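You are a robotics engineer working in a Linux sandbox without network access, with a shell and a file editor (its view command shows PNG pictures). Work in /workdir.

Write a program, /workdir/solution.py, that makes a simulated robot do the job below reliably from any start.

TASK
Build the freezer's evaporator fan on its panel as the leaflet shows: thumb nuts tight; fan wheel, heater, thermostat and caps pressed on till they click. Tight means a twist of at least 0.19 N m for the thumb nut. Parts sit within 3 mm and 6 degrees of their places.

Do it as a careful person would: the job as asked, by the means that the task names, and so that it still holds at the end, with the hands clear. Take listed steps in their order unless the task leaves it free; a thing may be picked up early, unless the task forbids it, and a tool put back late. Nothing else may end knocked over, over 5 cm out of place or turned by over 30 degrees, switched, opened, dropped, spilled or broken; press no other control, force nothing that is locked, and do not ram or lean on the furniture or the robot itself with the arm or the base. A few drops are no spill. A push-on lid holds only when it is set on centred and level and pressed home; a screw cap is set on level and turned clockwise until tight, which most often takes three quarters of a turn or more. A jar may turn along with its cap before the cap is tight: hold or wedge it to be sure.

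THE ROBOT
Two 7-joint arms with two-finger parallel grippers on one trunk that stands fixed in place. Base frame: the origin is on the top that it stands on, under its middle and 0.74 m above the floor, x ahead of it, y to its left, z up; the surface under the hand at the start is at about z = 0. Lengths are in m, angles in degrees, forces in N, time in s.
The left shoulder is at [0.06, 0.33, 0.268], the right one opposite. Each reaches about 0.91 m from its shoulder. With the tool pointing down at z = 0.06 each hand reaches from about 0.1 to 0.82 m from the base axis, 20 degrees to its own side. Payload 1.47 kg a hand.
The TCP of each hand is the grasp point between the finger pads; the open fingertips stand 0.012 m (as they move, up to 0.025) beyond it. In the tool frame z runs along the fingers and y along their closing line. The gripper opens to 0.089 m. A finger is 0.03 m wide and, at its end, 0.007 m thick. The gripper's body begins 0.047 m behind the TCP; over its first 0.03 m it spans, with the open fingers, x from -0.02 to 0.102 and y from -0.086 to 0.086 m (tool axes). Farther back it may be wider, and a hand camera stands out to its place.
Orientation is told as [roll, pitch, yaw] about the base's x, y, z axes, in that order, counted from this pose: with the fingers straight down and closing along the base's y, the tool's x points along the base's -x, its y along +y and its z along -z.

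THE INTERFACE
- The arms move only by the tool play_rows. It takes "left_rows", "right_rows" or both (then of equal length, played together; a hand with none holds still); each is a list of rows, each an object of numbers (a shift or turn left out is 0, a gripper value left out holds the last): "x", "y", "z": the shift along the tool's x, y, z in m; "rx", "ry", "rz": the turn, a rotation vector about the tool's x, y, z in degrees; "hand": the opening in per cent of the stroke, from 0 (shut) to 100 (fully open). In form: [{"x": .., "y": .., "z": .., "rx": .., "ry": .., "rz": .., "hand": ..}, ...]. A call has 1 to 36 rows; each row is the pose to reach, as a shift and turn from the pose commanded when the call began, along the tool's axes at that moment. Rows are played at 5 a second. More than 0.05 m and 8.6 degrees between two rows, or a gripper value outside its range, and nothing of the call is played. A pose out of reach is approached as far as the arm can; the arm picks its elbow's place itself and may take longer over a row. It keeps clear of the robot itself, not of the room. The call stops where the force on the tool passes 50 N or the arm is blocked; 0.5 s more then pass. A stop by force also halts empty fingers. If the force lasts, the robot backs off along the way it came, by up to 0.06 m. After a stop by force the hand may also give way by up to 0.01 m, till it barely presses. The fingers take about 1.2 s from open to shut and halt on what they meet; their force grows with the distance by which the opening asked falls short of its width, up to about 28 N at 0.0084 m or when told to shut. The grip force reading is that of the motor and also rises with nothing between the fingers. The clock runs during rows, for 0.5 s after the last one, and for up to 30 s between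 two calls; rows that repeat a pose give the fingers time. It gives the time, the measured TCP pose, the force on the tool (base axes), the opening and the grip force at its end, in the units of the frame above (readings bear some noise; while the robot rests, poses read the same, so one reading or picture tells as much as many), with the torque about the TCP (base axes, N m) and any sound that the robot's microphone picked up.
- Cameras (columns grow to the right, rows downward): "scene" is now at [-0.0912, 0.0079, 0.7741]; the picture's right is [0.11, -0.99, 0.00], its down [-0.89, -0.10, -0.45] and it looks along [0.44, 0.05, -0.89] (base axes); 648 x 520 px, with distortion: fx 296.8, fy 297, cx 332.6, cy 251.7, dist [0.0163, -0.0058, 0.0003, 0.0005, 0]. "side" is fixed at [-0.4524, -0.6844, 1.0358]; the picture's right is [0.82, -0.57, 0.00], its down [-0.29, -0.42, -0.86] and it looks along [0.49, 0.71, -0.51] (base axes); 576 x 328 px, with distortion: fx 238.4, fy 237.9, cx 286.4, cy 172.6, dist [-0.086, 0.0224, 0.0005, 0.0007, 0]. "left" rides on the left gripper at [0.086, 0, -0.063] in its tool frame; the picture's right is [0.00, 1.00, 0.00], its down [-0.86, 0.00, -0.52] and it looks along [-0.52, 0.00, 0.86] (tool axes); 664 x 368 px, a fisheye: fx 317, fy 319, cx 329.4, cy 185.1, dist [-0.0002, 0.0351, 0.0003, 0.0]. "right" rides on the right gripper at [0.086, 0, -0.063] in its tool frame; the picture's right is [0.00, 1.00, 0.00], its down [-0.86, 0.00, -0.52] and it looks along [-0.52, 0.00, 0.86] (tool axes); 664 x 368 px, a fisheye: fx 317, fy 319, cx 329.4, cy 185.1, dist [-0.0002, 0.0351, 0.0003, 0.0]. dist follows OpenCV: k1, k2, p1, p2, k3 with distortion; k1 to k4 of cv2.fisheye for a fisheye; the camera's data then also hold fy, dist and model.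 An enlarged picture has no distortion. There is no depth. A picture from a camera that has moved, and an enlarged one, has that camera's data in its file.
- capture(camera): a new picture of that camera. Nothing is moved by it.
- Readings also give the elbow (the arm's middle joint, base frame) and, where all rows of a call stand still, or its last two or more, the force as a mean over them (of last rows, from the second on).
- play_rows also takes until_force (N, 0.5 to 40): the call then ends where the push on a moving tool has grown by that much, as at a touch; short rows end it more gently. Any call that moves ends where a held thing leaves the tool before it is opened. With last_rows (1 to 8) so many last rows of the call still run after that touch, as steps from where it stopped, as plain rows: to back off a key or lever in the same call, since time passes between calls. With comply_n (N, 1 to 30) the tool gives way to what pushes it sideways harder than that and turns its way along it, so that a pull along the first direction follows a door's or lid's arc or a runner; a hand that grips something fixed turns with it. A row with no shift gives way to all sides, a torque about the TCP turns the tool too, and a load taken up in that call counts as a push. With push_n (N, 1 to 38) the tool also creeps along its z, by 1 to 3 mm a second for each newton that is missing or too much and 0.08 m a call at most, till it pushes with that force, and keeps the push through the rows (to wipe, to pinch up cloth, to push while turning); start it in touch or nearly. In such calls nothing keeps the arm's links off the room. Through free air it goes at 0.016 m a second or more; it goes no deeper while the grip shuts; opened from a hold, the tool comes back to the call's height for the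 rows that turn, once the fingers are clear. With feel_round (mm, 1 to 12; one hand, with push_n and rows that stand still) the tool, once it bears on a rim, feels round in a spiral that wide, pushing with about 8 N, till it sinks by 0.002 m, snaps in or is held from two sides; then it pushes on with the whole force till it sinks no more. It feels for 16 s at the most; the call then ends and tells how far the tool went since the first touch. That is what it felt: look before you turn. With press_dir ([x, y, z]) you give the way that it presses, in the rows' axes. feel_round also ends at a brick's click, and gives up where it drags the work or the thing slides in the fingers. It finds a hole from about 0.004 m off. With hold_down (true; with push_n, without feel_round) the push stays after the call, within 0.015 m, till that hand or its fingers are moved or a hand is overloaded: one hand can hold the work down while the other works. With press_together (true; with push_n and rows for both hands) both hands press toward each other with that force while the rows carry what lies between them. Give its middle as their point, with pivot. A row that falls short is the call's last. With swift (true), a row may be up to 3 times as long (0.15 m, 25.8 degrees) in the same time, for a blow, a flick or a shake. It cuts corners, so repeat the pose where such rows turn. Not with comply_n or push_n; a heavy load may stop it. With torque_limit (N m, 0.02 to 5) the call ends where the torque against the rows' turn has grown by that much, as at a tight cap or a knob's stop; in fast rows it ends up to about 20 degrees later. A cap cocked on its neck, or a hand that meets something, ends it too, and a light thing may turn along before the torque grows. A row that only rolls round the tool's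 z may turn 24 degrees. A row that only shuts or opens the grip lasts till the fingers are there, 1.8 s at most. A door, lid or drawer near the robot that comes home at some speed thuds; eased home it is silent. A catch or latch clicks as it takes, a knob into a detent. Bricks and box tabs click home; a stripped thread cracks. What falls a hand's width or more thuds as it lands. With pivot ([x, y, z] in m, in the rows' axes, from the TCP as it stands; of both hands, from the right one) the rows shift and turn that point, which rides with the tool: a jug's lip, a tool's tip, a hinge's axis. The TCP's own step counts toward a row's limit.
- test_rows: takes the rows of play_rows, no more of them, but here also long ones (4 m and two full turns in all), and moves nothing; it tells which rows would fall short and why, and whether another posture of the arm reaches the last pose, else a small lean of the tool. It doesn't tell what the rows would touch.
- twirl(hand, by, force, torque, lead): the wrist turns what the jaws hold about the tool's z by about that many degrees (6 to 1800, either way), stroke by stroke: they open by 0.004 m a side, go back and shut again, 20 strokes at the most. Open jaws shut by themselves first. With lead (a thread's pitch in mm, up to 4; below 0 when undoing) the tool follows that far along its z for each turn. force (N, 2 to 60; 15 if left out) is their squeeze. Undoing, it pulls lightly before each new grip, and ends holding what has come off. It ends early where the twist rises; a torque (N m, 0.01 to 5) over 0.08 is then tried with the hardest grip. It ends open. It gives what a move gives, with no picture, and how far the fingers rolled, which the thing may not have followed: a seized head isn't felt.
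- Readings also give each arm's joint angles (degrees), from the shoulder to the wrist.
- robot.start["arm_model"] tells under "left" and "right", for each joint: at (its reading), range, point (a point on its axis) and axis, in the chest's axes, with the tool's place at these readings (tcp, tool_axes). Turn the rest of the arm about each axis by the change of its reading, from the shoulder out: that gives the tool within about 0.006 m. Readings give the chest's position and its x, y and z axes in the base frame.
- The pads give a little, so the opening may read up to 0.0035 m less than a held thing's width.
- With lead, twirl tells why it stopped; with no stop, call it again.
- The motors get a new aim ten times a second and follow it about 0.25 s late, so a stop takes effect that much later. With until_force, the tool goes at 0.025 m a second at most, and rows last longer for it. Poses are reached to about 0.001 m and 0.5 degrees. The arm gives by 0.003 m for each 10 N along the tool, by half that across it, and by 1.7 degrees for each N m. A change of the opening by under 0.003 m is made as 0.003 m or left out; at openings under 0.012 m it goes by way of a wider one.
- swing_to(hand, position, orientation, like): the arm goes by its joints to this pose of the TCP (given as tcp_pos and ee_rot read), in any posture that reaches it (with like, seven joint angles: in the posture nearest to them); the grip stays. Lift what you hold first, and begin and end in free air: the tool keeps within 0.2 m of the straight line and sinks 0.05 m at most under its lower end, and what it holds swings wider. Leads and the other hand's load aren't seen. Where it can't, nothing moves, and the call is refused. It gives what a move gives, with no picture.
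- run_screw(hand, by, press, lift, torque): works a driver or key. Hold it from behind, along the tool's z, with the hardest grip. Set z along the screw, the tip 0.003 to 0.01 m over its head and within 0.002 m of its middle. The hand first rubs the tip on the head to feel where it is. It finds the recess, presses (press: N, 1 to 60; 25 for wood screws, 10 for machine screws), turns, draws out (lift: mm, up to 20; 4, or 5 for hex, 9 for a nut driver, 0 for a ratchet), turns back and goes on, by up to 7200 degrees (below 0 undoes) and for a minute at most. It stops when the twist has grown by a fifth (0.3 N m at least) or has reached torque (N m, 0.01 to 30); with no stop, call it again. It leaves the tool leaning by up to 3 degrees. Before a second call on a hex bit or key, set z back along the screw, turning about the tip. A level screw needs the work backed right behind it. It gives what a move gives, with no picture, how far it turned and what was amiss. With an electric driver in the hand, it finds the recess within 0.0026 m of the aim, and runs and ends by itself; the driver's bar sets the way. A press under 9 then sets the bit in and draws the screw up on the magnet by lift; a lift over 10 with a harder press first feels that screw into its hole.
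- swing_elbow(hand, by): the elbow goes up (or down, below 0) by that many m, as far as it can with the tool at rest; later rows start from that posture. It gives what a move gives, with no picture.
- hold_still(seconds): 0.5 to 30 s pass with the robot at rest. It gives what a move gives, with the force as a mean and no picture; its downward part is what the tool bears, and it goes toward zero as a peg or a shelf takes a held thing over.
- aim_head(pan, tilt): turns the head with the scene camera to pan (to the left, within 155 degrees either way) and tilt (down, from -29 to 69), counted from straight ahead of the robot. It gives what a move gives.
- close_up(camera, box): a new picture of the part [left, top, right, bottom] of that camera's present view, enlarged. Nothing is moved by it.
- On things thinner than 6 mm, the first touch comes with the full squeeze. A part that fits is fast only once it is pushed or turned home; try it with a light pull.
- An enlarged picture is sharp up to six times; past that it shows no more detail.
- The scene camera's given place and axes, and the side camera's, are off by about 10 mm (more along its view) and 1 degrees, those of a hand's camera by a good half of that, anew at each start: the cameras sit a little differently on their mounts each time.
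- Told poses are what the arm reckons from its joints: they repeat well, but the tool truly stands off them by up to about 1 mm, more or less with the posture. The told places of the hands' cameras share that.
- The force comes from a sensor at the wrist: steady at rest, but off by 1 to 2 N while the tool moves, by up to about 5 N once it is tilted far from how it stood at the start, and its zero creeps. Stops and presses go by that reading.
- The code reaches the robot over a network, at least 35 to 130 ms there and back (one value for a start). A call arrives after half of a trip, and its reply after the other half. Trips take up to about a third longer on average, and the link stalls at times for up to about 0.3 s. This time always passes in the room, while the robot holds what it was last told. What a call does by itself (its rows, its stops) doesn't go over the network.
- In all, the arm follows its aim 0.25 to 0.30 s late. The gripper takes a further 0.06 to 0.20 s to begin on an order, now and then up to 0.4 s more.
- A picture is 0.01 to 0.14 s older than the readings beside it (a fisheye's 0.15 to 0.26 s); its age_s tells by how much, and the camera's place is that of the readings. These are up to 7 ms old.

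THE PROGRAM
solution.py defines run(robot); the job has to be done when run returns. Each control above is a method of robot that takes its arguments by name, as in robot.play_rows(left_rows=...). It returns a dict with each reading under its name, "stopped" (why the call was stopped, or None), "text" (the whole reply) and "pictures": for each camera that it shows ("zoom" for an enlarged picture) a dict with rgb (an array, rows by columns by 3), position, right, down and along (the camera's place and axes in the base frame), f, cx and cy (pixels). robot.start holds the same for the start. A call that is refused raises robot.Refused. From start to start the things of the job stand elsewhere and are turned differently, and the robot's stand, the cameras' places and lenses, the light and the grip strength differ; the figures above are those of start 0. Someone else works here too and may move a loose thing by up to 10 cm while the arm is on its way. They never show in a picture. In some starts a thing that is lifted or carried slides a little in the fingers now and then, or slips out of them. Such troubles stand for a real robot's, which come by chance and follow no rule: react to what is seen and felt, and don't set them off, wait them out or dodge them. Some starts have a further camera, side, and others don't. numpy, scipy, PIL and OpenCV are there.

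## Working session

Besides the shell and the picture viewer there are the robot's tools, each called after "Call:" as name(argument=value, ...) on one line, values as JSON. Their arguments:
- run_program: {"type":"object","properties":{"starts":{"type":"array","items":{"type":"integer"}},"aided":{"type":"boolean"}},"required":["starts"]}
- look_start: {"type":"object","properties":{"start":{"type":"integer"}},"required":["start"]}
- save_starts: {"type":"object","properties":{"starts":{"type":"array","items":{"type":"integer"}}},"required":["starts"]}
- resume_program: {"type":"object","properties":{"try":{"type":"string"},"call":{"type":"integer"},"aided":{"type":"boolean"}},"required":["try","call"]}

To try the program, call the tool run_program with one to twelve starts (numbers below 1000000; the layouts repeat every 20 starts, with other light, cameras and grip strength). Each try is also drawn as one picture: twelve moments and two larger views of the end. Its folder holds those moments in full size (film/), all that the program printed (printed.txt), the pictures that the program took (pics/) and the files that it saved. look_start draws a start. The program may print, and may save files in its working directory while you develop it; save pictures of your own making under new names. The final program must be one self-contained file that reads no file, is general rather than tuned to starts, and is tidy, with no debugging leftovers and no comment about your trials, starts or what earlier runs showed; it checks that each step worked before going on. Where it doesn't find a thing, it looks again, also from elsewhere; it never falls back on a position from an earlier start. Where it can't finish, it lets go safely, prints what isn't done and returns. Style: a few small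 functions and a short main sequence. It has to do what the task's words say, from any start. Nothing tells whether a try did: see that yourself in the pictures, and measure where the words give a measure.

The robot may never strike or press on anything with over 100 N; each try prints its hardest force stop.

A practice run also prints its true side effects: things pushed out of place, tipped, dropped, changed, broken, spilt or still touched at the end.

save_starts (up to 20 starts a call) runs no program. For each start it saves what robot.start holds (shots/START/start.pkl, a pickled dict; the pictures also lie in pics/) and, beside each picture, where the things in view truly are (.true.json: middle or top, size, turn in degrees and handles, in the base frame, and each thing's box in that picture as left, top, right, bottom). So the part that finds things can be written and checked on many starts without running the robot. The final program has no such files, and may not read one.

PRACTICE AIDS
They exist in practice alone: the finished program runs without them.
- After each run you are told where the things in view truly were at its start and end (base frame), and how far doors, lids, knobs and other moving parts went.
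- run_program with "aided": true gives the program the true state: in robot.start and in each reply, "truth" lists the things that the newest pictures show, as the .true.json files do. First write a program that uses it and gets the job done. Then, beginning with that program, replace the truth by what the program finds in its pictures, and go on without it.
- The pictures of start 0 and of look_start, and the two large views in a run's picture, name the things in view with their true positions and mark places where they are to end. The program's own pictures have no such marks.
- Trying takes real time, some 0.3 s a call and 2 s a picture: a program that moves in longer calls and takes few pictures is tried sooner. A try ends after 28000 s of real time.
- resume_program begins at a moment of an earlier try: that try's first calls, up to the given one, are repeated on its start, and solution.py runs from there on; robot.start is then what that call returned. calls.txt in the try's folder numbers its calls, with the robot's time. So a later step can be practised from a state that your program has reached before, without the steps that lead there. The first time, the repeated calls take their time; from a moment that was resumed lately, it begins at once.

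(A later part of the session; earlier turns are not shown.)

```bash
cd /workdir; cat src/e_bench.py src/g_main.py
```

```text
# ---------------------------------------------------------------- finding things

TRAY, RIM = 4, 14   # the heights of the trays' floors and rims
TILES = np.array([(x, y) for x in range(10, 700, 90) for y in range(-540, 700, 90)])
LOOKOUTS = [(330, 330, 90), (330, -230, 270), (330, 460, 90), (330, -110, 270), (330, 200, 90), (330, -360, 270),
            (420, 330, 180), (420, -260, 180), (300, 420, 270), (300, -330, 90), (330, 60, 90), (330, 60, 270),
            (250, 60, 180), (450, 430, 20), (450, -380, 340), (250, 520, 180), (250, -480, 180)]
ROBOT = Shape(bulk=[(60, 330, 62, 0, 350), (60, -330, 62, 0, 350), (0, 0, 55, 0, 80), (0, 0, 84, 80, 108), (0, 0, 35, 108, 800)])
ROOM = Shape(bulk=[(WALL, 2000, -2000, 2000, -50, 2000), (-2000, 2000, FREEZER, 2000, -50, 2000)])
LEAFLET = Shape(bulk=[(0, 200, -230, 230, -50, 450)])


@dataclass(eq=False)
class Thing:
    part: Part
    pose: np.ndarray
    urgent: bool = False   # it sits askew on its seat
    phantom: bool = False   # a closer look did not show it, or could not be had
    refusals: int = 0   # how often a hand has found no way to it
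    heading: tuple = (0, 0, 0)   # the tool's x axis when the hand came for it


class Bench:
    """What is known of the work."""

    def __init__(self):
        self.panel, self.done = None, []   # the panel's pose and the steps that are done
        self.loose, self.taken = [], []   # things that wait, and things as they lay before they were taken
        self.failed = []   # things as they were thought to lie when a go with them failed
        self.upset = set()   # the names of the parts that may have fallen
        self.trays = {}   # for each side: half the tray's length and width, and its pose
        self.bumps = []   # solids that stand for what has blocked the fingers

    def mounted(self):
        return [(step.part.shape, self.panel @ step.seat) for step in self.done]

    def solids(self, but=None):
        loose = [(thing.part.shape, thing.pose) for thing in self.loose if thing is not but]
        return [(PANEL, self.panel)] + self.mounted() + loose

    def known(self, part):
        return [thing for thing in self.loose if thing.part.name == part.name]

    def holders(self):
        return [(HOLDERS[thing.part], thing.pose) for thing in self.taken if thing.part in HOLDERS]

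    def scenery(self):
        """The robot, the room, and the leaflet, which leans back behind the panel and the trays."""
        corners = moved(self.panel, [(x, y, 0) for x in PLATE[:2] for y in PLATE[2:4]])
        rims = [moved(T, (a * i, b * j, 0))[0] for a, b, T in self.trays.values() for i in SIDES for j in SIDES]
        foot = max(corners[:, 0].max() + 15, min(max(rims, default=0), 500))
        return [(ROBOT, np.eye(4)), (ROOM, np.eye(4)), (LEAFLET, pose((foot, corners[:, 1].mean(), 0), (0, 15, 0)))]

    def failures(self, thing):
        return [other for other in self.failed if other.part.name == thing.part.name and apart(other.pose, thing.pose) < thing.part.size]

    def in_tray(self, T):
        return any((np.abs(inverse(tray) @ T)[:2, 3] < (a, b)).all() for a, b, tray in self.trays.values())

    def floor(self, T):
        """The height of the table, the tray or the plate under a pose."""
        x, y = (inverse(self.panel) @ T)[:2, 3]
        return PLATE[5] if PLATE[0] < x < PLATE[1] and PLATE[2] < y < PLATE[3] else TRAY * self.in_tray(T)

    def may_lean(self, part):
        """Whether such a part may have come to rest on something else."""
        return part.size > 20 and part.name in self.upset

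    def has_room(self, thing):
        """Whether a thing can be where it seems to be. A large part that fell may lie in among the others."""
        points = thing.part.shape.edges(ABOVE, 4)[0]
        points = moved(thing.pose, np.vstack([points] + [points * (0.5, 0.5, 0) + (0, 0, z) for z in (2, 4, 8)]))
        solids, depth = (self.solids() + self.holders(), 3) if thing.part.tilt else (self.solids(), 1.2)
        solids += [] if self.in_tray(thing.pose) else self.scenery()
        return thing.part.large and thing.part.name in self.upset or distances(points, solids).min() > -depth

    def missing(self):
        """The kinds of parts of which fewer are known than are still needed."""
        needed = [step.part for step in STEPS[len(self.done):]]
        return [part for part in dict.fromkeys(needed) if len(self.known(part)) < needed.count(part)]


def level(T):
    return upright(*T[:2, 3], 0, yaw_of(T))


def fit_panel(view, bench, start, rough, others=(), least=80):
    """The panel's pose in a picture, or None if it isn't near start."""
    def others_at(T):
        return [(step.part.shape, T @ step.seat) for step in bench.done] + list(others)

    if rough:
        start = fit([view], PANEL, level(start), (8, 8, rough, 0.5, 0.5, 3), 6, others_at(start)).pose
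    found = fit([view], PANEL_DETAILS, start, (1.5, 1.5, 1, 0.25, 0.25, 0.5), 1.5, others_at(start), raised(start, 80))
    return found.pose if found.share > 0.45 and found.count > least else None


def search_panel(view, bench, middle, radius, others=()):
    mounted = [(step.part.shape, step.seat) for step in bench.done]
    for _, start in search(view, PANEL, np.eye(4), middle, radius, range(0, 360, 3), 4, mounted):
        found = fit_panel(view, bench, start, 4, others)
        if found is not None:
            return found


def hover(hand, x, y, z=CARRY, prefer=180):
    """Brings the hand over a place, with its camera turned about the way that is preferred."""
    yaws = sorted(range(0, 360, 15), key=lambda yaw: abs(wrapped(yaw - prefer)))
    return any(hand.swing(upright(x, y, z, yaw) @ DOWN) for yaw in yaws)


def find_panel(hand, bench):
    for x, y, yaw in ((310, 70, 90), (310, 70, 270), (310, 170, 180), (310, -30, 180), (400, 70, 90), (240, 70, 270)):
        if hover(hand, x, y, 320, yaw):
            found = search_panel(hand.look(), bench, (x, y), 220)
            if found is not None:
                bench.panel = found
                return
    raise Trouble("the panel was not found")


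def solve_mount(seen, panel):
    """The camera's mount and the panel's pose that best explain pairs of a tool pose and the panel's pose to the camera."""
    def solution(v):
        return pose(v[:3], v[3:6]) @ MOUNT, level(panel) @ pose((*v[6:8], 0), v[8:])

    def errors(v):
        mount, place = solution(v)
        wrong = [as_vector(inverse(place @ upright(z=80)) @ tool @ mount @ T @ upright(z=80)) for tool, T in seen]
        return np.r_[(np.array(wrong) / (0.2, 0.2, 0.3, 0.08, 0.08, 0.08)).ravel(), v[:6] / (5, 5, 5, 0.6, 0.6, 0.6)]

    return solution(least_squares(errors, np.zeros(11), loss="soft_l1").x)


def calibrate(hand, bench):
    """Finds how the camera sits on the hand, from pictures of the panel while the wrist turns."""
    x, y = bench.panel[:2, 3]
    outward, shots = np.degrees(np.arctan2(y - 330 * hand.side, x - 60)), []
    for turn in (45, 135, 225, 315):
        goal = upright(x, y, CARRY, outward + turn) @ DOWN
        hand.move(goal) if shots else hand.swing(goal)
        shots.append((hand.pose, hand.look()))
    for _ in range(4):
        seen = []
        for tool, view in shots:
            view.camera = tool @ hand.mount
            found = fit_panel(view, bench, bench.panel, 4)
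            found = search_panel(view, bench, (x, y), 130) if found is None else found
            if found is not None:
                seen.append((tool, inverse(view.camera) @ found))
        if len(seen) < 2:
            raise Trouble("the panel could not be measured")
        hand.mount, bench.panel = solve_mount(seen, bench.panel)


def has_colour(view, part, T, known=False):
    """Whether a part's top has its colour. Glare bleaches it: that passes for a thing that is known to be there."""
    def ring(radius, arc):
        a = np.arctan2(*(inverse(T) @ view.camera)[1::-1, 3]) + np.linspace(-arc, arc, 12)
        return view.colour(moved(T, np.c_[radius * np.cos(a), radius * np.sin(a), 0 * a + part.patch[1]])) + 1

    colour = ring(part.patch[0], 1.5 if part.tilt else 2.9)
    if part.tilt and not known:   # a white part is warmer than the greys round it, a black one darker all over
        round_it = ring(part.size + 8, 2.9)
        if part.colour == "white" and colour[0] / colour[2] < 1.04 * round_it[0] / round_it[2]:
            return False
        if part.colour == "dark" and max(ring(radius, 2.9)[1] for radius in (1, 3.5, 6)) > 0.65 * round_it[1]:
            return False
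    tinged = part.colour in ("gold", "orange") and not part.tilt and colour[2] < 0.93 * colour[0]
    return COLOURS[part.colour](*colour) or colour.max() > 240 and (known or tinged)


def share_in_sight(view, part, T, others):
    """How much of a part's outline the picture would show."""
    eye = moved(inverse(T), view.camera[:3, 3])
    points = part.shape.edges(eye, 3)[0]
    return view.shows(moved(T, points[~part.shape.hides(points, eye, -0.2)]), others).mean()


def fit_part(views, part, starts, slack, reach, others, frame=None, give=0.01):
    """The best fit of a part from any of these starts; slack leaves out the turn about its axis."""
    spins, turn = ((0, 10, -10), 13) if part is NUT else ((0,), 170 / part.size if part.period else 0.01)
    found = max((fit(views, part.shape, start @ upright(yaw=spin), (*slack, turn), reach, others, frame, give)
                 for start in starts for spin in spins), key=merit)
    spun = 0 if part.period else yaw_of(inverse(starts[0]) @ found.pose)
    return found._replace(pose=found.pose @ upright(yaw=-spun))


def fit_loose(view, bench, thing, doubt=-0.07):
    """The fit of a loose thing near its pose, or None if the picture doesn't show it there."""
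    part, others = thing.part, bench.solids(but=thing)
    flat = [raised(level(thing.pose), TRAY + part.rest)] * bench.may_lean(part)
    found = fit_part([view], part, [thing.pose] + flat, (3, 3, 1.5, 0.1, 0.1), 3, others)
    for reach in (3, 5, 2) if bench.may_lean(part) else ():
        freer = fit_part([view], part, [found.pose], (6, 6, 8, 8, 8), reach, others)
        found = freer if freer.share > found.share + 0.04 and freer.pose[2, 3] > -2 else found
    if part is GUARD and bench.may_lean(part):
        other_way_up = fit_part([view], part, [found.pose @ OVERTURN], (6, 6, 8, 8, 8), 3, others)
        found = other_way_up if other_way_up.share > found.share + 0.04 else found
    lowest = moved(found.pose, part.shape.edges(ABOVE, 8)[0])[:, 2].min()
    sunk = lowest < (bench.floor(found.pose) - 3 if part is NUT else -10)   # a nut on its head looks like one that is sunk
    if found.share > part.share + doubt and found.count > 15 and not sunk and has_colour(view, part, found.pose, thing in bench.loose):
        return found


def find_trays(view, bench):
    """Notes where a teal tray is, if the picture shows more of it than is known."""
    r, g, b = cv2.GaussianBlur(view.rgb, (0, 0), 1.2).transpose(2, 0, 1)
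    teal = (np.minimum(g, b) > 1.35 * r + 3) & (b < 1.35 * g) & (g < 1.35 * b)
    teal = cv2.morphologyEx(teal.astype(np.uint8), cv2.MORPH_OPEN, np.ones((5, 5), np.uint8))
    for outline in cv2.findContours(teal, cv2.RETR_EXTERNAL, cv2.CHAIN_APPROX_SIMPLE)[0]:
        (x, y), (length, width), yaw = cv2.minAreaRect(view.on_level(outline[:, 0], RIM)[:, :2].astype(np.float32))
        a, b, _ = bench.trays.get(y > 0, (80, 80, None))
        if 4.2 * a * b < length * width and max(length, width) < 340:
            bench.trays[y > 0] = (length / 2, width / 2, upright(x, y, 0, yaw))


def leaning_by(tilts):
    """Poses that lean by these angles, to all sides."""
    return [pose(turn=(tilt * np.cos(a), tilt * np.sin(a), 0))
            for tilt in tilts for a in np.radians(np.arange(0, 360, 720 / max(tilt, 2)))]


def guesses(view, bench, part, tiles):
    """Rough poses in which a picture may show a part round these places or, after a fall, on the panel."""
    def best(stances, middles, radius, shape=part.shape):
        yaws = np.arange(0, shape is part.shape and part.period or 1, 110 * cell / part.size)
        found = [(score, T) for stance in stances for middle in middles
                 for score, T in search(view, shape, stance, middle, radius, yaws, cell, most=30 if part.tilt else 4)
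                 if score > 0.3 and (not part.tilt or has_colour(view, part, T))]
        return [T for _, T in sorted(found, key=lambda guess: -guess[0])[:12]]

    def grounded(T):
        sight = T[:3, 3] - view.camera[:3, 3]
        return pose(sight * (bench.floor(T) - TRAY) / sight[2]) @ T

    cell, standing, axis = 3 if part.large else 1.5, upright(z=TRAY + part.rest), bench.panel[:2, 3]
    poses = best([standing], tiles, 46)
    if part.name not in bench.upset:
        return poses
    decks = [upright(z=step.seat[2, 3] + step.part.deck) for step in bench.done if step.part.deck]
    poses = [grounded(T) for T in poses] + best(decks[-2:], [axis], 65)[:4]
    if part.tilt:
        poses = [T @ upright(yaw=turn) for T in poses for turn in range(0, part.period or 1, 90)]
    if part is MOTOR and poses:
        poses += best([standing @ lean for lean in leaning_by((12, 24, 36))], [poses[0][:2, 3]], 40)
    if part is GUARD and not any(fit_loose(view, bench, Thing(part, T)) for T in poses[:2]):
        hanging = [raised(lean, z) for z in range(20, 165, 12) for lean in leaning_by((0, 14, 26, 36, 45, 54))]
        under_hand = (view.camera @ inverse(MOUNT))[:2, 3]
        poses += [T @ upright(yaw=turn) for T in best(hanging, [under_hand], 160, HOOPS)[:3] for turn in range(0, 90, 10)]
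    return poses


def sightings(view, bench, part, tiles):
    """Where a picture shows a part round these places: pairs of a score and a thing."""
    for start in guesses(view, bench, part, tiles):
        thing = Thing(part, start)
        doubt = 0.04 * sum(other.phantom for other in bench.failures(thing))
        if start[2, 3] > 30 and not part.large:   # much else looks like it there
            doubt += 0.78 - part.share
        elif part.tilt and not bench.in_tray(start):
            doubt += {"white": 0.1, "dark": 0.05}.get(part.colour, 0) if part.tilt == 90 else 0.15
        covered = part.tilt and not view.shows(moved(start, [(0, 0, part.patch[1])]), bench.solids())[0]
        found = not covered and bench.has_room(thing) and fit_loose(view, bench, thing, doubt)
        if found and share_in_sight(view, part, found.pose, bench.solids()) > 0.6:
            yield merit(found) - doubt * found.count, Thing(part, found.pose)


def candidates(view, bench, name, tiles):
    """The sightings of a kind of part, in any way that it may lie, the best first."""
    stances = [PARTS[name]] + toppled(PARTS[name]) * (name in bench.upset)
    return sorted((pair for stance in stances for pair in sightings(view, bench, stance, tiles)), key=lambda pair: -pair[0])


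def survey(hand, bench):
    """Brings the list of loose parts up to date with what the hand's camera sees."""
    view, middle = hand.look(), hand.pose[:2, 3]
    find_trays(view, bench)
    for thing in list(bench.loose):
        near = np.hypot(*(thing.pose[:2, 3] - middle)) < 150
        if near and share_in_sight(view, thing.part, thing.pose, bench.solids(but=thing)) > 0.6:
            found = fit_loose(view, bench, thing)
            if found:
                thing.pose = found.pose
            else:
                bench.loose.remove(thing)
    pixels = view.project(np.c_[TILES, np.zeros(len(TILES))])[0] / view.rgb.shape[1::-1]
    tiles = TILES[(np.abs(pixels - 0.5) < 0.6).all(1) & (np.hypot(*(TILES - middle).T) < 230)]
    for part in sorted(bench.missing(), key=lambda part: -part.size):
        for _, thing in candidates(view, bench, part.name, tiles):
            if part in bench.missing() and bench.has_room(thing):
                bench.loose.append(thing)


# ---------------------------------------------------------------- the job

def park(hand):
    if not hand.parked:
        withdraw(hand)
        hand.parked = hover(hand, 240, 520 * hand.side, 300)


def call_up(hands, hand):
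    """Gets the other arm out of this one's way."""
    park(next(other for other in hands if other is not hand))
    return hand


def get_ready(hands, bench):
    left, right = hands
    find_panel(call_up(hands, right), bench)
    for hand in (right, left):
        calibrate(call_up(hands, hand), bench)
        x, y, yaw = next(place for place in LOOKOUTS if place[1] * hand.side > 0)
        hover(hand, x, y, CARRY, yaw)
        survey(hand, bench)


def locate(hands, bench, part):
    """The loose part of this kind that is easiest to get at; looks round till one is known."""
    def rank(thing):
        return not thing.urgent, 30 * len(bench.failures(thing)) + easiest(bench, thing)[0]

    for _ in range(2):
        for x, y, yaw in sorted(LOOKOUTS, key=lambda place: hands[place[1] < 100].parked):
            if not bench.known(part) and hover(call_up(hands, hands[y < 100]), x, y, CARRY, yaw):
                survey(hands[y < 100], bench)
        if bench.known(part):
            return min(bench.known(part), key=rank)
        bench.upset.add(part.name)
    raise Trouble(f"no {part.name} was found")


def clear(hand, bench):
    """Gets the hand up and empty."""
    for _ in range(3):
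        try:
            withdraw(hand)
            return hand.part and put_down(hand, bench)
        except Setback:
            pass


def attempt(hands, hand, bench, step, thing):
    """One go at a step: with a loose thing or, without one, at a part that may be on its seat already."""
    try:
        call_up(hands, hand)
        if not thing:
            return finish(hand, bench, step, visit(hand, bench, step))
        make_room(hand, bench, thing)
        take(hand, bench, thing)
        if hand.part is BY_AN_EYE:
            pass_over(hand, hands[hand.side > 0], bench)
            hand = call_up(hands, hands[hand.side > 0])
        if hand.part is step.part:
            finish(hand, bench, step, put_on(hand, bench, step))
        else:
            set_aside(hand, bench, thing)
    except Setback as setback:
        print(f"{step.part.name}: {setback}")
        bench.upset.add(step.part.name)
        bench.failed += [replace(thing)] if thing else []
        hand = call_up(hands, next((holder for holder in hands if holder.part), hand))
        clear(hand, bench)
        lost_over_seat = thing and apart(hand.pose, overhead(bench.panel @ step.seat)) < 60   # the seat is visited first
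        if step.part in bench.missing() and not lost_over_seat:
            survey(hand, bench)


def do_step(hands, bench, step):
    done, taken = len(bench.done), len(bench.taken)
    for go in range(1, 25):
        thing, seat = locate(hands, bench, step.part), bench.panel @ step.seat
        nearer, farther = sorted(hands, key=lambda hand: max(hand.reach(thing.pose), hand.reach(seat) * (thing.part is step.part)))
        attempt(hands, farther if thing.refusals % 2 or go % 4 == 0 and not thing.refusals else nearer, bench, step, thing)
        if any(hand.part for hand in hands):
            break
        if len(bench.done) == done and len(bench.taken) > taken and step.part in bench.missing():
            attempt(hands, min(hands, key=lambda hand: hand.reach(seat)), bench, step, None)
        if len(bench.done) > done:
            return
    raise Trouble(f"the {step.part.name} could not be put on")


def run(robot):
    hands, bench = [Hand(robot, "left"), Hand(robot, "right")], Bench()
    try:
        get_ready(hands, bench)
        for step in STEPS:
            do_step(hands, bench, step)
        print("The fan is built.")
    except (Trouble, robot.Refused) as trouble:
        print(f"Stopped: {trouble}. Not put on:", ", ".join(step.part.name for step in STEPS[len(bench.done):]))
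    for hand in hands:
        clear(hand, bench)
        park(hand)
```

```bash
cd /workdir; cat src/f_work.py
```

```text
# ---------------------------------------------------------------- choosing a way to hold

PARKED_ARM = Shape(bulk=[(0, 0, 140, 0, 350)])
TIGHT, HOPELESS = 350, 1500   # the crowdings from which a pose is tried only as a last resort, and not at all
Grip = namedtuple("Grip", "part pose dislike")   # the part as it is held, and the tool's pose in that part's frame


def obstacles(bench, but=None):
    """What a hand must keep off."""
    rims = [(Shape(bulk=[(-a, a, -b, 7 - b, 0, RIM), (-a, a, b - 7, b, 0, RIM), (-a, 7 - a, -b, b, 0, RIM), (a - 7, a, -b, b, 0, RIM)]), T)
            for a, b, T in bench.trays.values()]
    return bench.solids(but) + bench.holders() + bench.scenery() + rims


def nearness(points, solids):
    """A cost that grows as the points come close to things."""
    return 100 * np.exp(-np.maximum(distances(points, solids), -6) / 2).sum()


def is_leaning(T):
    return bool(tilt_of(T) < 140)


def crowding(T, gap, solids):
    return nearness(moved(T, skin(gap, is_leaning(T))), solids)


def way_out(bench, thing):
    """The sideways slide after which a fallen thing is best lifted out from among the others."""
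    def cost(slide):
        path = np.vstack([np.linspace((0, 0, 3), slide, 8), np.linspace(slide, slide + (0, 0, 140), 36)])
        return nearness((points + path[:, None]).reshape(-1, 3), bench.solids()) + 2 * np.linalg.norm(slide)

    points = moved(thing.pose, thing.part.shape.edges(ABOVE, 4)[0])
    return min((moved(upright(yaw=a), (r, 0, 3)) for r in (0, 15, 30, 50) for a in range(0, 360 if r else 1, 45)), key=cost)


def arrive(hand, goals, solids, limit=HOPELESS):
    """Brings the hand over the best of these goals that it can go down to, each a pose, an opening and a dislike; returns which."""
    options, solids = [], solids + [(PARKED_ARM, upright(60, -330 * hand.side))]
    for k, (goal, gap, dislike) in enumerate(goals):
        cost = crowding(goal, gap, solids)
        for flipped in (False, True) if cost < limit else ():
            joints = [postures(hand.side, T, flipped) for T in (goal, overhead(backed(goal, 40)))]
            if all(joints):
                roll, spin = joints[0][0][[4, 6]]
                strain = 12 * (spin / 170) ** 4 + 15 * abs(np.sin(np.radians(roll))) + 20 * (flipped != hand.flipped)
                low_arm = nearness(forearm(hand.side, joints[0][0]), solids) if is_leaning(goal) else 0
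                if cost + low_arm < limit:
                    options.append((cost + low_arm + dislike + strain, k, flipped))
    for _, k, flipped in sorted(options)[:30]:
        goal, gap, _ = goals[k]
        entrance, margin = backed(goal, 40), pose(2.5 * unit((60, 330 * hand.side, 0) - goal[:3, 3] * (1, 1, 0)))
        if crowding(entrance, gap, solids) < limit and hand.swing(overhead(entrance), flipped) and hand.can_move(margin @ goal):
            return k
    raise Setback("the arm can't get there")


def grips(part, leans=None, dislike=0):
    return [Grip(part, upright(part.centre, 0, part.tips + 15 * abs(np.sin(np.radians(lean))), turn) @ pose((shift, 0, 0), (0, lean, 0))
                 @ upright(z=finger_length(part.width)) @ DOWN, dislike + min(2 * abs(lean), 60) + (shift - part.shifts[0]) ** 2 / 2)
            for turn in part.turns for lean in leans or [part.lean] for shift in part.shifts]


def makeshifts(part, dislike):
    """Further grips, straight or by a corner of the fingers, that serve to get a small part out of a tight place."""
    base, ways = PARTS[part.name], [replace(part, turns=(0, 180)) if part.period else part]
    if part.tilt == 90:
        ways.append(replace(part, turns=(90, 270), width=base.patch[1], centre=moved(part.shape.T, (0, 0, base.patch[1] / 2))[0]))
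    corners = {lean: np.array([0, 3, -3]) - 15 * np.sign(lean) * np.cos(np.radians(lean)) for lean in (-25, 20, 35, 50, 62)}
    return [grip for way in ways for lean, shifts in {0: base.shifts, **corners}.items()
            for grip in grips(replace(way, lean=lean, shifts=shifts, tips=max(way.tips, 2)), None, dislike)]


def eye_grips(T):
    """The grips for a guard that lies upside down in the pose T; a raised eye is best."""
    return [Grip(BY_AN_EYE, upright(x, y, 10 - finger_length(16), np.degrees(np.arctan2(y, x)) + turn), -moved(T, (x, y, 0))[2])
            for x, y in PILLARS for turn in (0, 180)]


def easiest(bench, thing):
    """How hard it is to take a thing in the usual way, and the tool's best pose for that."""
    solids, gap = obstacles(bench, thing), thing.part.width + OPENING
    options = [(crowding(thing.pose @ T, gap, solids) + dislike, thing.pose @ T) for _, T, dislike in grips(thing.part)]
    return min(options, key=lambda option: option[0])


# ---------------------------------------------------------------- the part in the hand

def look_at(hand, part, T, margin, aside=0):
    middle = moved(T, (0, 0, part.patch[1] / 2)) + aside * hand.pose[:3, 1]
    return hand.look(middle, 2 * (max(part.size, part.patch[1] / 2) + margin))


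def fit_held(hand, bench, margin, slides):
    """The held part's fit, in the tool frame, begun from where these slides between the fingertips would have left it."""
    part, tips = hand.part, upright(z=finger_length(hand.part.width) - 5)
    views = [look_at(hand, part, hand.pose @ hand.held, margin, aside) for aside in ((-50, 50) if part.size > 80 else (0,))]
    starts = [hand.pose @ tips @ slide @ inverse(tips) @ hand.held for slide in slides]
    reach, give = (2, 12) if part.rubber else (1.5, 0.01)
    found = fit_part(views, part, starts, (2, 0.7, 2, 0.5, 2), reach, bench.solids(), hand.pose @ tips, give)
    return found._replace(pose=inverse(hand.pose) @ found.pose)


def gauge_held(hand, bench):
    """Measures a part that has just been gripped, which may have rolled it; tells whether it was recognised."""
    rolls = [upright(x) for x in ((0,) if hand.part.large else (0, -2.5, 2.5, -5, 5))]
    hand.gauged = fit_held(hand, bench, 10, rolls)
    hand.held = hand.gauged.pose
    return hand.gauged.share > 0.4


def measure_held(hand, bench):
    """Measures how the part sits between the fingers, unless too much of it is hidden."""
    found = fit_held(hand, bench, 8, [upright(yaw=twist) for twist in ((0, 2, -2, 4, -4) if hand.part is GUARD else (0,))])
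    if found.count < 0.4 * hand.gauged.count:
        return
    if found.share < 0.8 * hand.gauged.share:
        slides = [pose((x, 0, z), (0, turn, 0)) for x in range(-6, 7, 3) for z in range(-9, 10, 3) for turn in (-10, 0, 10)]
        wider = fit_held(hand, bench, 18, slides)
        found = wider if wider.share > found.share + 0.08 else found
    recognised = found.share > 0.55 * hand.gauged.share
    if recognised:
        hand.held = found.pose
    if not recognised or tilt_of(hand.held) < 155:
        hand.open(0)   # shows whether it is still there
        hand.grip(hand.part)
        raise Setback("the part has shifted too far in the fingers")


def choose_grip(hand, bench, thing):
    """Brings the hand over a loose thing, turned for the best grip; returns that grip."""
    def goal(grip):
        T, gap = thing.pose @ grip.pose, grip.part.width + OPENING
        tried = 10 * sum(T[:3, 0] @ other.heading > 0.8 for other in failures)
        return T, gap, grip.dislike + tried + sum(min(crowding(T, gap, [bump]), 80) for bump in bench.bumps)

    part, failures = thing.part, bench.failures(thing)
    options = grips(part, (0, -12) if hand.reach(thing.pose) < 150 and part is not NUT and not part.lean else None)
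    if part.name in bench.upset and not part.large and not thing.urgent:
        options += makeshifts(part, 110 - 40 * min(len(failures), 2))
    if part is GUARD and tilt_of(thing.pose) > 90:
        options = eye_grips(thing.pose)
    try:
        return options[arrive(hand, [goal(grip) for grip in options], obstacles(bench, thing), TIGHT if thing.refusals < 2 else HOPELESS)]
    except Setback:
        thing.refusals += 1
        thing.phantom = thing.refusals > 3
        if thing.phantom:
            bench.loose.remove(thing)
        raise


def approach(hand, bench, thing, grip):
    """Brings the open fingers just over a loose thing and measures it."""
    part, gap, upset = thing.part, grip.part.width + OPENING, thing.part.name in bench.upset
    planned, thing.heading = crowding(thing.pose @ grip.pose, gap, obstacles(bench, thing)), hand.pose[:3, 0]
    survey(hand, bench)
    thing.phantom = thing not in bench.loose
    goal = thing.pose @ grip.pose
    if thing.phantom or tilt_of(goal) < 90 or crowding(goal, gap, obstacles(bench, thing)) > 2 * planned + 20:
        raise Setback("things no longer lie as they did")
    hand.open(gap)
    hand.move(backed(goal, 40), **({"until_force": 8} if planned > 100 or upset else {}))
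    view = look_at(hand, part, thing.pose, 15)
    found = fit_loose(view, bench, thing)
    bench.loose.remove(thing)
    rivals = candidates(view, bench, part.name, [thing.pose[:2, 3]]) if upset and not part.large else []
    if found and tilt_of(found.pose @ grip.pose) < 90:   # it lies the other way up
        rivals = [(np.inf, Thing(part, found.pose))]
    if rivals and (not found or rivals[0][0] > 1.1 * merit(found)):
        bench.loose.append(rivals[0][1])
        raise Setback("the part lies otherwise than it seemed")
    if found:
        thing.pose = found.pose
    elif share_in_sight(view, part, thing.pose, bench.solids()) > 0.4:
        thing.phantom = True
        raise Setback("the part is not where it was")


def seize(hand, bench, thing, grip):
    part, goal = grip.part, thing.pose @ grip.pose
    leeway = 8 if part is not thing.part else 3 if part.lean else 2   # for a makeshift, any hold will do
    if hand.move(goal, 5, until_force=6) and apart(hand.pose, goal) > leeway:
        bench.bumps.append((Shape(bulk=gripper(part.width + OPENING)[0:10:5]), hand.pose @ upright(z=10)))
        bench.loose.append(thing)
        raise Setback("the fingers did not get to the part")
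    hand.grip(part)
    hand.part, hand.held, hand.clicked = part, inverse(hand.pose) @ thing.pose, False
    bench.taken, bench.bumps = bench.taken + [thing], []
    if abs(hand.gap - part.width) > 4 or part is PARTS[part.name] and not gauge_held(hand, bench):
        hand.release()
        raise Setback("the fingers missed the part")


def lift_clear(hand, bench, thing, unladen):
    """Lifts a gripped thing out of its place, unless it is caught or takes something else along."""
    part, start = hand.part, hand.aim
    stages = [raised(start, 20) if part is thing.part else backed(start, 40)]
    if part.large and part.name in bench.upset and not bench.in_tray(thing.pose):
        aside = pose(way_out(bench, thing)) @ start
        stages = [aside, raised(aside, max(20, 200 - start[2, 3]))]
    for stage in stages:
        caught = "force" in (hand.move(stage, 4, until_force=9) or "")
        if caught or not part.large and hand.load > unladen + 1.7:
            hand.move(hand.aim if part.large else start, 4, until_force=4)
            hand.release()
            raise Setback("the part is held fast")


def take(hand, bench, thing):
    """Picks a loose thing up."""
    grip = choose_grip(hand, bench, thing)
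    approach(hand, bench, thing, grip)
    entrance, unladen = hand.aim, hand.load
    try:
        seize(hand, bench, thing, grip)
        lift_clear(hand, bench, thing, unladen)
    except Setback:
        hand.move(backed(hand.aim, max(10, entrance[2, 3] - hand.aim[2, 3])), 10)
        raise
    withdraw(hand)


def withdraw(hand):
    for forward in (0, 8, 16):
        if hand.aim[2, 3] < CARRY - 5:
            hand.move(upright(forward) @ overhead(hand.aim))


def let_go(hand):
    hand.release()
    hand.move(backed(hand.aim, 25), 10)


def free_spots(hand, bench):
    """The roomiest places in the tray on this hand's side, each with a dislike."""
    def dislike(spot):
        room = min(a - abs(spot[0]), b - abs(spot[1]), np.hypot(*(outlines[:, :2] - spot).T).min())
        return max(40 - room, 0) ** 2 / 4 + 0.1 * abs(hand.reach(tray @ upright(*spot)) - 330)

    a, b, tray = bench.trays.get(hand.side > 0, (100, 100, level(bench.taken[-1].pose)))
    outlines = np.vstack([moved(inverse(tray) @ T, shape.edges(ABOVE, 5)[0]) for shape, T in bench.solids() + bench.holders()])
    spots = sorted(((x, y) for x in np.linspace(-a, a, 15) for y in np.linspace(-b, b, 15)), key=dislike)
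    return [(tray @ upright(*spot, TRAY), dislike(spot)) for spot in spots[:6]]


def put_down(hand, bench, quarter_turn=False, dislike=lambda T: 0):
    """Sets the held part down, feeling for the floor: a large one where it came from, a small one where there is room."""
    part, goals = hand.part, []
    origin = next(thing.pose for thing in bench.taken if thing.part.name == part.name)
    outline = np.vstack([moved(hand.held, part.shape.edges(ABOVE, 3)[0]), skin(part.width)])
    leaning = pose(turn=(0, 60 if quarter_turn else part.lean, 0)) @ DOWN
    for place, cramp in [(origin, 0)] if part.large and hand.reach(origin) < 600 else free_spots(hand, bench):
        for turn in range(0, 360, part.period if part.large else 20):
            tool = upright(yaw=yaw_of(place @ upright(yaw=turn) @ inverse(hand.held) @ DOWN)) @ leaning
            tool = pose(place[:3, 3] - (tool @ hand.held)[:3, 3]) @ tool
            tool = tool if part.large else raised(tool, TRAY - moved(tool, outline)[:, 2].min())
            folded = max(340 - hand.reach(tool @ WRIST), 0) / 3
            goals.append((tool, part.width + RELEASE, cramp + folded + dislike(tool @ hand.held)))
    goal = goals[arrive(hand, goals, obstacles(bench))][0]
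    hand.move(raised(goal, 45 if part.large else 25))
    hand.move(raised(goal, -8), 2, until_force=4)
    let_go(hand)
    withdraw(hand)
    hover(hand, *(goal @ hand.held)[:2, 3])
    survey(hand, bench)


def set_aside(hand, bench, thing):
    """Puts a thing that was just taken where there is room; a toppled one gets a quarter turn if it is held for that."""
    bench.failed = []
    if hand.part is thing.part and thing.part.lean:
        put_down(hand, bench, quarter_turn=True)
    else:
        put_down(hand, bench, dislike=lambda T: easiest(bench, Thing(thing.part, T))[0] if thing.part.period else 0)


def pass_over(giver, taker, bench):
    """Turns the guard the right way up: the hands face each other, and the empty one takes it by its hub."""
    for hand in (giver, taker):
        if not (hover(hand, 400, 220 * hand.side, 400) and hand.swing_to(tool_pose(hand.side, FACING), FACING)):
            raise Setback("the arm can't get there")
    thing = Thing(GUARD, giver.pose @ giver.held)
    grip = max(grips(GUARD), key=lambda grip: (thing.pose @ grip.pose)[:3, 0] @ taker.aim[:3, 0] - grip.dislike)
    taker.open(GUARD.width + OPENING)
    for back in (110, 40):
        taker.move(thing.pose @ grip.pose @ upright(z=-back), 20, until_force=6)
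        view = taker.look()
        for reach in (8, 5, 3):
            thing.pose, share, _ = fit_part([view], GUARD, [thing.pose], (6, 6, 8, 8, 8), reach, [])
        if share < 0.5:
            raise Setback("the part has shifted too far in the fingers")
    seize(taker, bench, thing, grip)
    giver.release()
    taker.move(taker.aim @ upright(z=-120), 20)
    hover(taker, 400, 220 * taker.side, 400)


def make_room(hand, bench, thing):
    """Moves small things aside that keep the fingers from this one."""
    for _ in range(3):
        best = easiest(bench, thing)[1]
        hindering = [other for other in bench.loose if other is not thing and not other.part.large
                     and crowding(best, thing.part.width + OPENING, [(other.part.shape, other.pose)]) > 150]
        if not hindering:
            return
        take(hand, bench, hindering[0])
        set_aside(hand, bench, hindering[0])


# ---------------------------------------------------------------- putting it on

NUDGES = [(0, 0), (0, 0)] + [(r * np.cos(a), r * np.sin(a)) for r in (0.9, 1.7) for a in np.radians((0, 180, 60, 240, 120, 300))]


def measure_panel(hand, bench, rough=0):
    view, held = hand.look(), [(hand.part.shape, hand.pose @ hand.held)] if hand.part else []
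    found = fit_panel(view, bench, bench.panel, rough, held, 25)
    if found is None:
        found = search_panel(view, bench, bench.panel[:2, 3], 130, held)
    if found is None:
        raise Setback("the panel is not where it was")
    bench.panel = found


def height(hand, bench):
    """The held part's height in the panel's frame."""
    return (inverse(bench.panel) @ hand.pose @ hand.held)[2, 3]


def over_seat(hand, bench, seat, z):
    """The tool's pose that has the held part at this height over a seat."""
    return bench.panel @ raised(seat, z - seat[2, 3]) @ inverse(hand.held)


def hidden_share(part, T, eye, solids):
    """How much of a part's outline can't be seen from eye."""
    points = part.shape.edges(moved(inverse(T), eye), part.size / 6)[0]
    points = moved(T, points[~part.shape.hides(points, moved(inverse(T), eye), -0.2)])
    return np.any([shape.hides(moved(inverse(place), points), moved(inverse(place), eye), 1.5) for shape, place in solids], axis=0).mean()


def arrive_over_seat(hand, bench, step):
    """Brings the hand over a seat, turned so that it has room and sight; returns the seat, turned as the part would be."""
    def blindness(goal):
        T = raised(goal, max(step.entry, step.shaft) - step.seat[2, 3] + 2)
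        facing_away = 1 + unit(moved(bench.panel, (20, 0, 0)) - goal[:3, 3]) @ goal[:3, 0]
        return 4 * facing_away + 80 * hidden_share(step.part, T @ hand.held, (T @ hand.mount)[:3, 3], solids)

    solids = obstacles(bench)
    seats = [step.seat @ upright(yaw=turn) for turn in range(0, 360, step.part.period or 10)]
    goals = [over_seat(hand, bench, seat, seat[2, 3]) for seat in seats]
    return seats[arrive(hand, [(T, step.part.width + RELEASE, blindness(T)) for T in goals], solids)]


def line_up(hand, bench, step, seat):
    """Brings the held part just over its seat."""
    top = max(step.entry, step.shaft)
    for rough, z, pace, guard in ((1.5, top + 28, 40, {}), (0, top + 5, 8, {"until_force": 6})):
        measure_held(hand, bench)
        measure_panel(hand, bench, rough)
        if hand.move(over_seat(hand, bench, seat, z), pace, **guard):
            raise Setback("something is in the way")
    if step.shaft:
        hand.move(over_seat(hand, bench, seat, step.entry + 4), 3, until_force=5)
    if step.hold == "ring":
        hand.open(0)


def push_home(hand):
    """Pushes harder and harder till the part clicks."""
    for force in (12, 20, 28, 36):
        if not hand.clicked:
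            hand.lift(-6 - 0.4 * force, 0.8, until_force=force)
    return hand.clicked


def wriggle(hand, bench, low):
    """Turns a nut to and fro under a light push till it has sunk over the stud's tip."""
    for turn in (-25, 25, -25, 25):
        if height(hand, bench) > low:
            hand.move(hand.pose @ hand.held @ upright(yaw=turn) @ inverse(hand.held), push_n=8)
    return height(hand, bench) < low


def slide_on(hand, bench, step, seat):
    """Lowers the held part onto its seat, trying round about it where the part is blocked."""
    low = seat[2, 3]
    for nudge in NUDGES:
        measure_held(hand, bench)
        measure_panel(hand, bench)
        aim = upright(*nudge) @ seat
        for z, pace in ((step.entry + 1.5, 1), (max(step.entry - 4, low - 1), 0.8), (low + 3, 2.5), (low - 1.5, 0.8)):
            if z < height(hand, bench) and hand.move(over_seat(hand, bench, aim, z), pace, until_force=6):
                break
        if step.hold == "click" and push_home(hand):
            return
        if step.hold == "thread" and wriggle(hand, bench, low + 7):
            return
        if step.part.rubber and step.hold != "ring":
            measure_held(hand, bench)
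        if step.hold in ("nothing", "ring") and height(hand, bench) < low + 2:
            return
        hand.move(over_seat(hand, bench, aim, step.entry + 4), 4)
    raise Setback("the part does not go on")


def put_on(hand, bench, step):
    """Puts the held part on and lets it go; returns its seat."""
    seat = arrive_over_seat(hand, bench, step)
    line_up(hand, bench, step, seat)
    slide_on(hand, bench, step, seat)
    let_go(hand)
    return seat


# ---------------------------------------------------------------- seeing that it sits right

def measure_seated(hand, bench, step, seat):
    """The part's pose against its seat, or None if it isn't seen there."""
    measure_panel(hand, bench)
    T, part = bench.panel @ seat, step.part
    view = look_at(hand, part, raised(T, 3), 14)
    found = fit_part([view], part, [raised(T, z) for z in (0, 3, 6)], (1, 1, 2, 0.3, 0.3), 1.5, bench.solids())
    if found.share < 0.8:
        leans = [(0, 0), (12, 0), (-12, 0), (0, 12), (0, -12)][:1 if part.large else 5]
        starts = [raised(T, z) @ pose(turn=(*lean, 0)) for z in np.arange(0, step.entry - seat[2, 3] + 4, 3) for lean in leans]
        wider = fit_part([view], part, starts, (2, 2, 2, 4, 4), 2.5, bench.solids())
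        found = wider if wider.share > found.share + 0.06 else found
    if found.share > 0.5 and found.count > 70:
        return inverse(T) @ found.pose


def sits_right(off, leeway=1.0):
    return off is not None and np.hypot(*off[:2, 3]) < 4 and -3 < off[2, 3] < 2.2 * leeway and tilt_of(off) < 4 * leeway


def fingertips_at(hand, bench, seat, z, gap):
    """The tool's pose, turned as it is now, with the fingertips this far over a seat."""
    turn = yaw_of(inverse(bench.panel @ seat) @ hand.pose @ DOWN)
    return bench.panel @ seat @ upright(z=z + finger_length(gap), yaw=turn) @ DOWN


def tighten(hand, bench, step, seat):
    """Runs a nut down its stud till it has stood the twist twice in a row; returns its pose against its seat."""
    tight = 0
    for _ in range(12):
        off = measure_seated(hand, bench, step, seat)
        if off is None or np.hypot(*off[:2, 3]) > 4 or off[2, 3] < -3 or tight >= 2 and sits_right(off):
            return off
        hand.move(fingertips_at(hand, bench, seat, off[2, 3] + NUT.tips, NUT.width), 3, until_force=6)
        stopped = hand.work("twirl", hand=hand.name, by=720, force=15, torque=0.28, lead=1.5)
        tight = tight + 1 if "torque" in (stopped or "") else 0
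    raise Trouble("a thumb nut does not get tight")


def press_down(hand, bench, step, seat, off):
    """Presses a part home with the fingertips."""
    top = step.part.patch[1]
    hand.open(8)
    hand.move(fingertips_at(hand, bench, seat, top + 6 + (6 if off is None else off[2, 3]), 8), 4, until_force=6)
    hand.move(fingertips_at(hand, bench, seat, top - 5, 8), 1.5, until_force=14)
    if step.hold == "click":
        push_home(hand)
    hand.move(fingertips_at(hand, bench, seat, top + 18, 8), 6)
    hand.open(step.part.width + RELEASE)


def finish(hand, bench, step, seat):
    """Sees that a part which was let go is fast and sits right."""
    off = (tighten if step.hold == "thread" else measure_seated)(hand, bench, step, seat)
    if step.part.rubber and not sits_right(off, 0.6) or step.hold == "click" and off is not None and not hand.clicked:
        press_down(hand, bench, step, seat, off)
        off = measure_seated(hand, bench, step, seat)
    if off is None:
        raise Setback("the part is not on its seat")
    if not sits_right(off) or step.hold == "click" and not hand.clicked:
        bench.loose.append(Thing(step.part, bench.panel @ seat @ off, urgent=True))
        raise Setback("the part sits askew")
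    withdraw(hand)
    bench.done.append(step)


def visit(hand, bench, step):
    """Brings the empty hand where it would be after it had put a part on; returns the seat."""
    hand.held = inverse(grips(step.part)[0].pose)
    hand.open(step.part.width + OPENING)
    seat = arrive_over_seat(hand, bench, step)
    measure_panel(hand, bench, 1.5)
    if hand.move(over_seat(hand, bench, seat, seat[2, 3] + 25), 5, until_force=5):
        hand.lift(10)
    return seat
```

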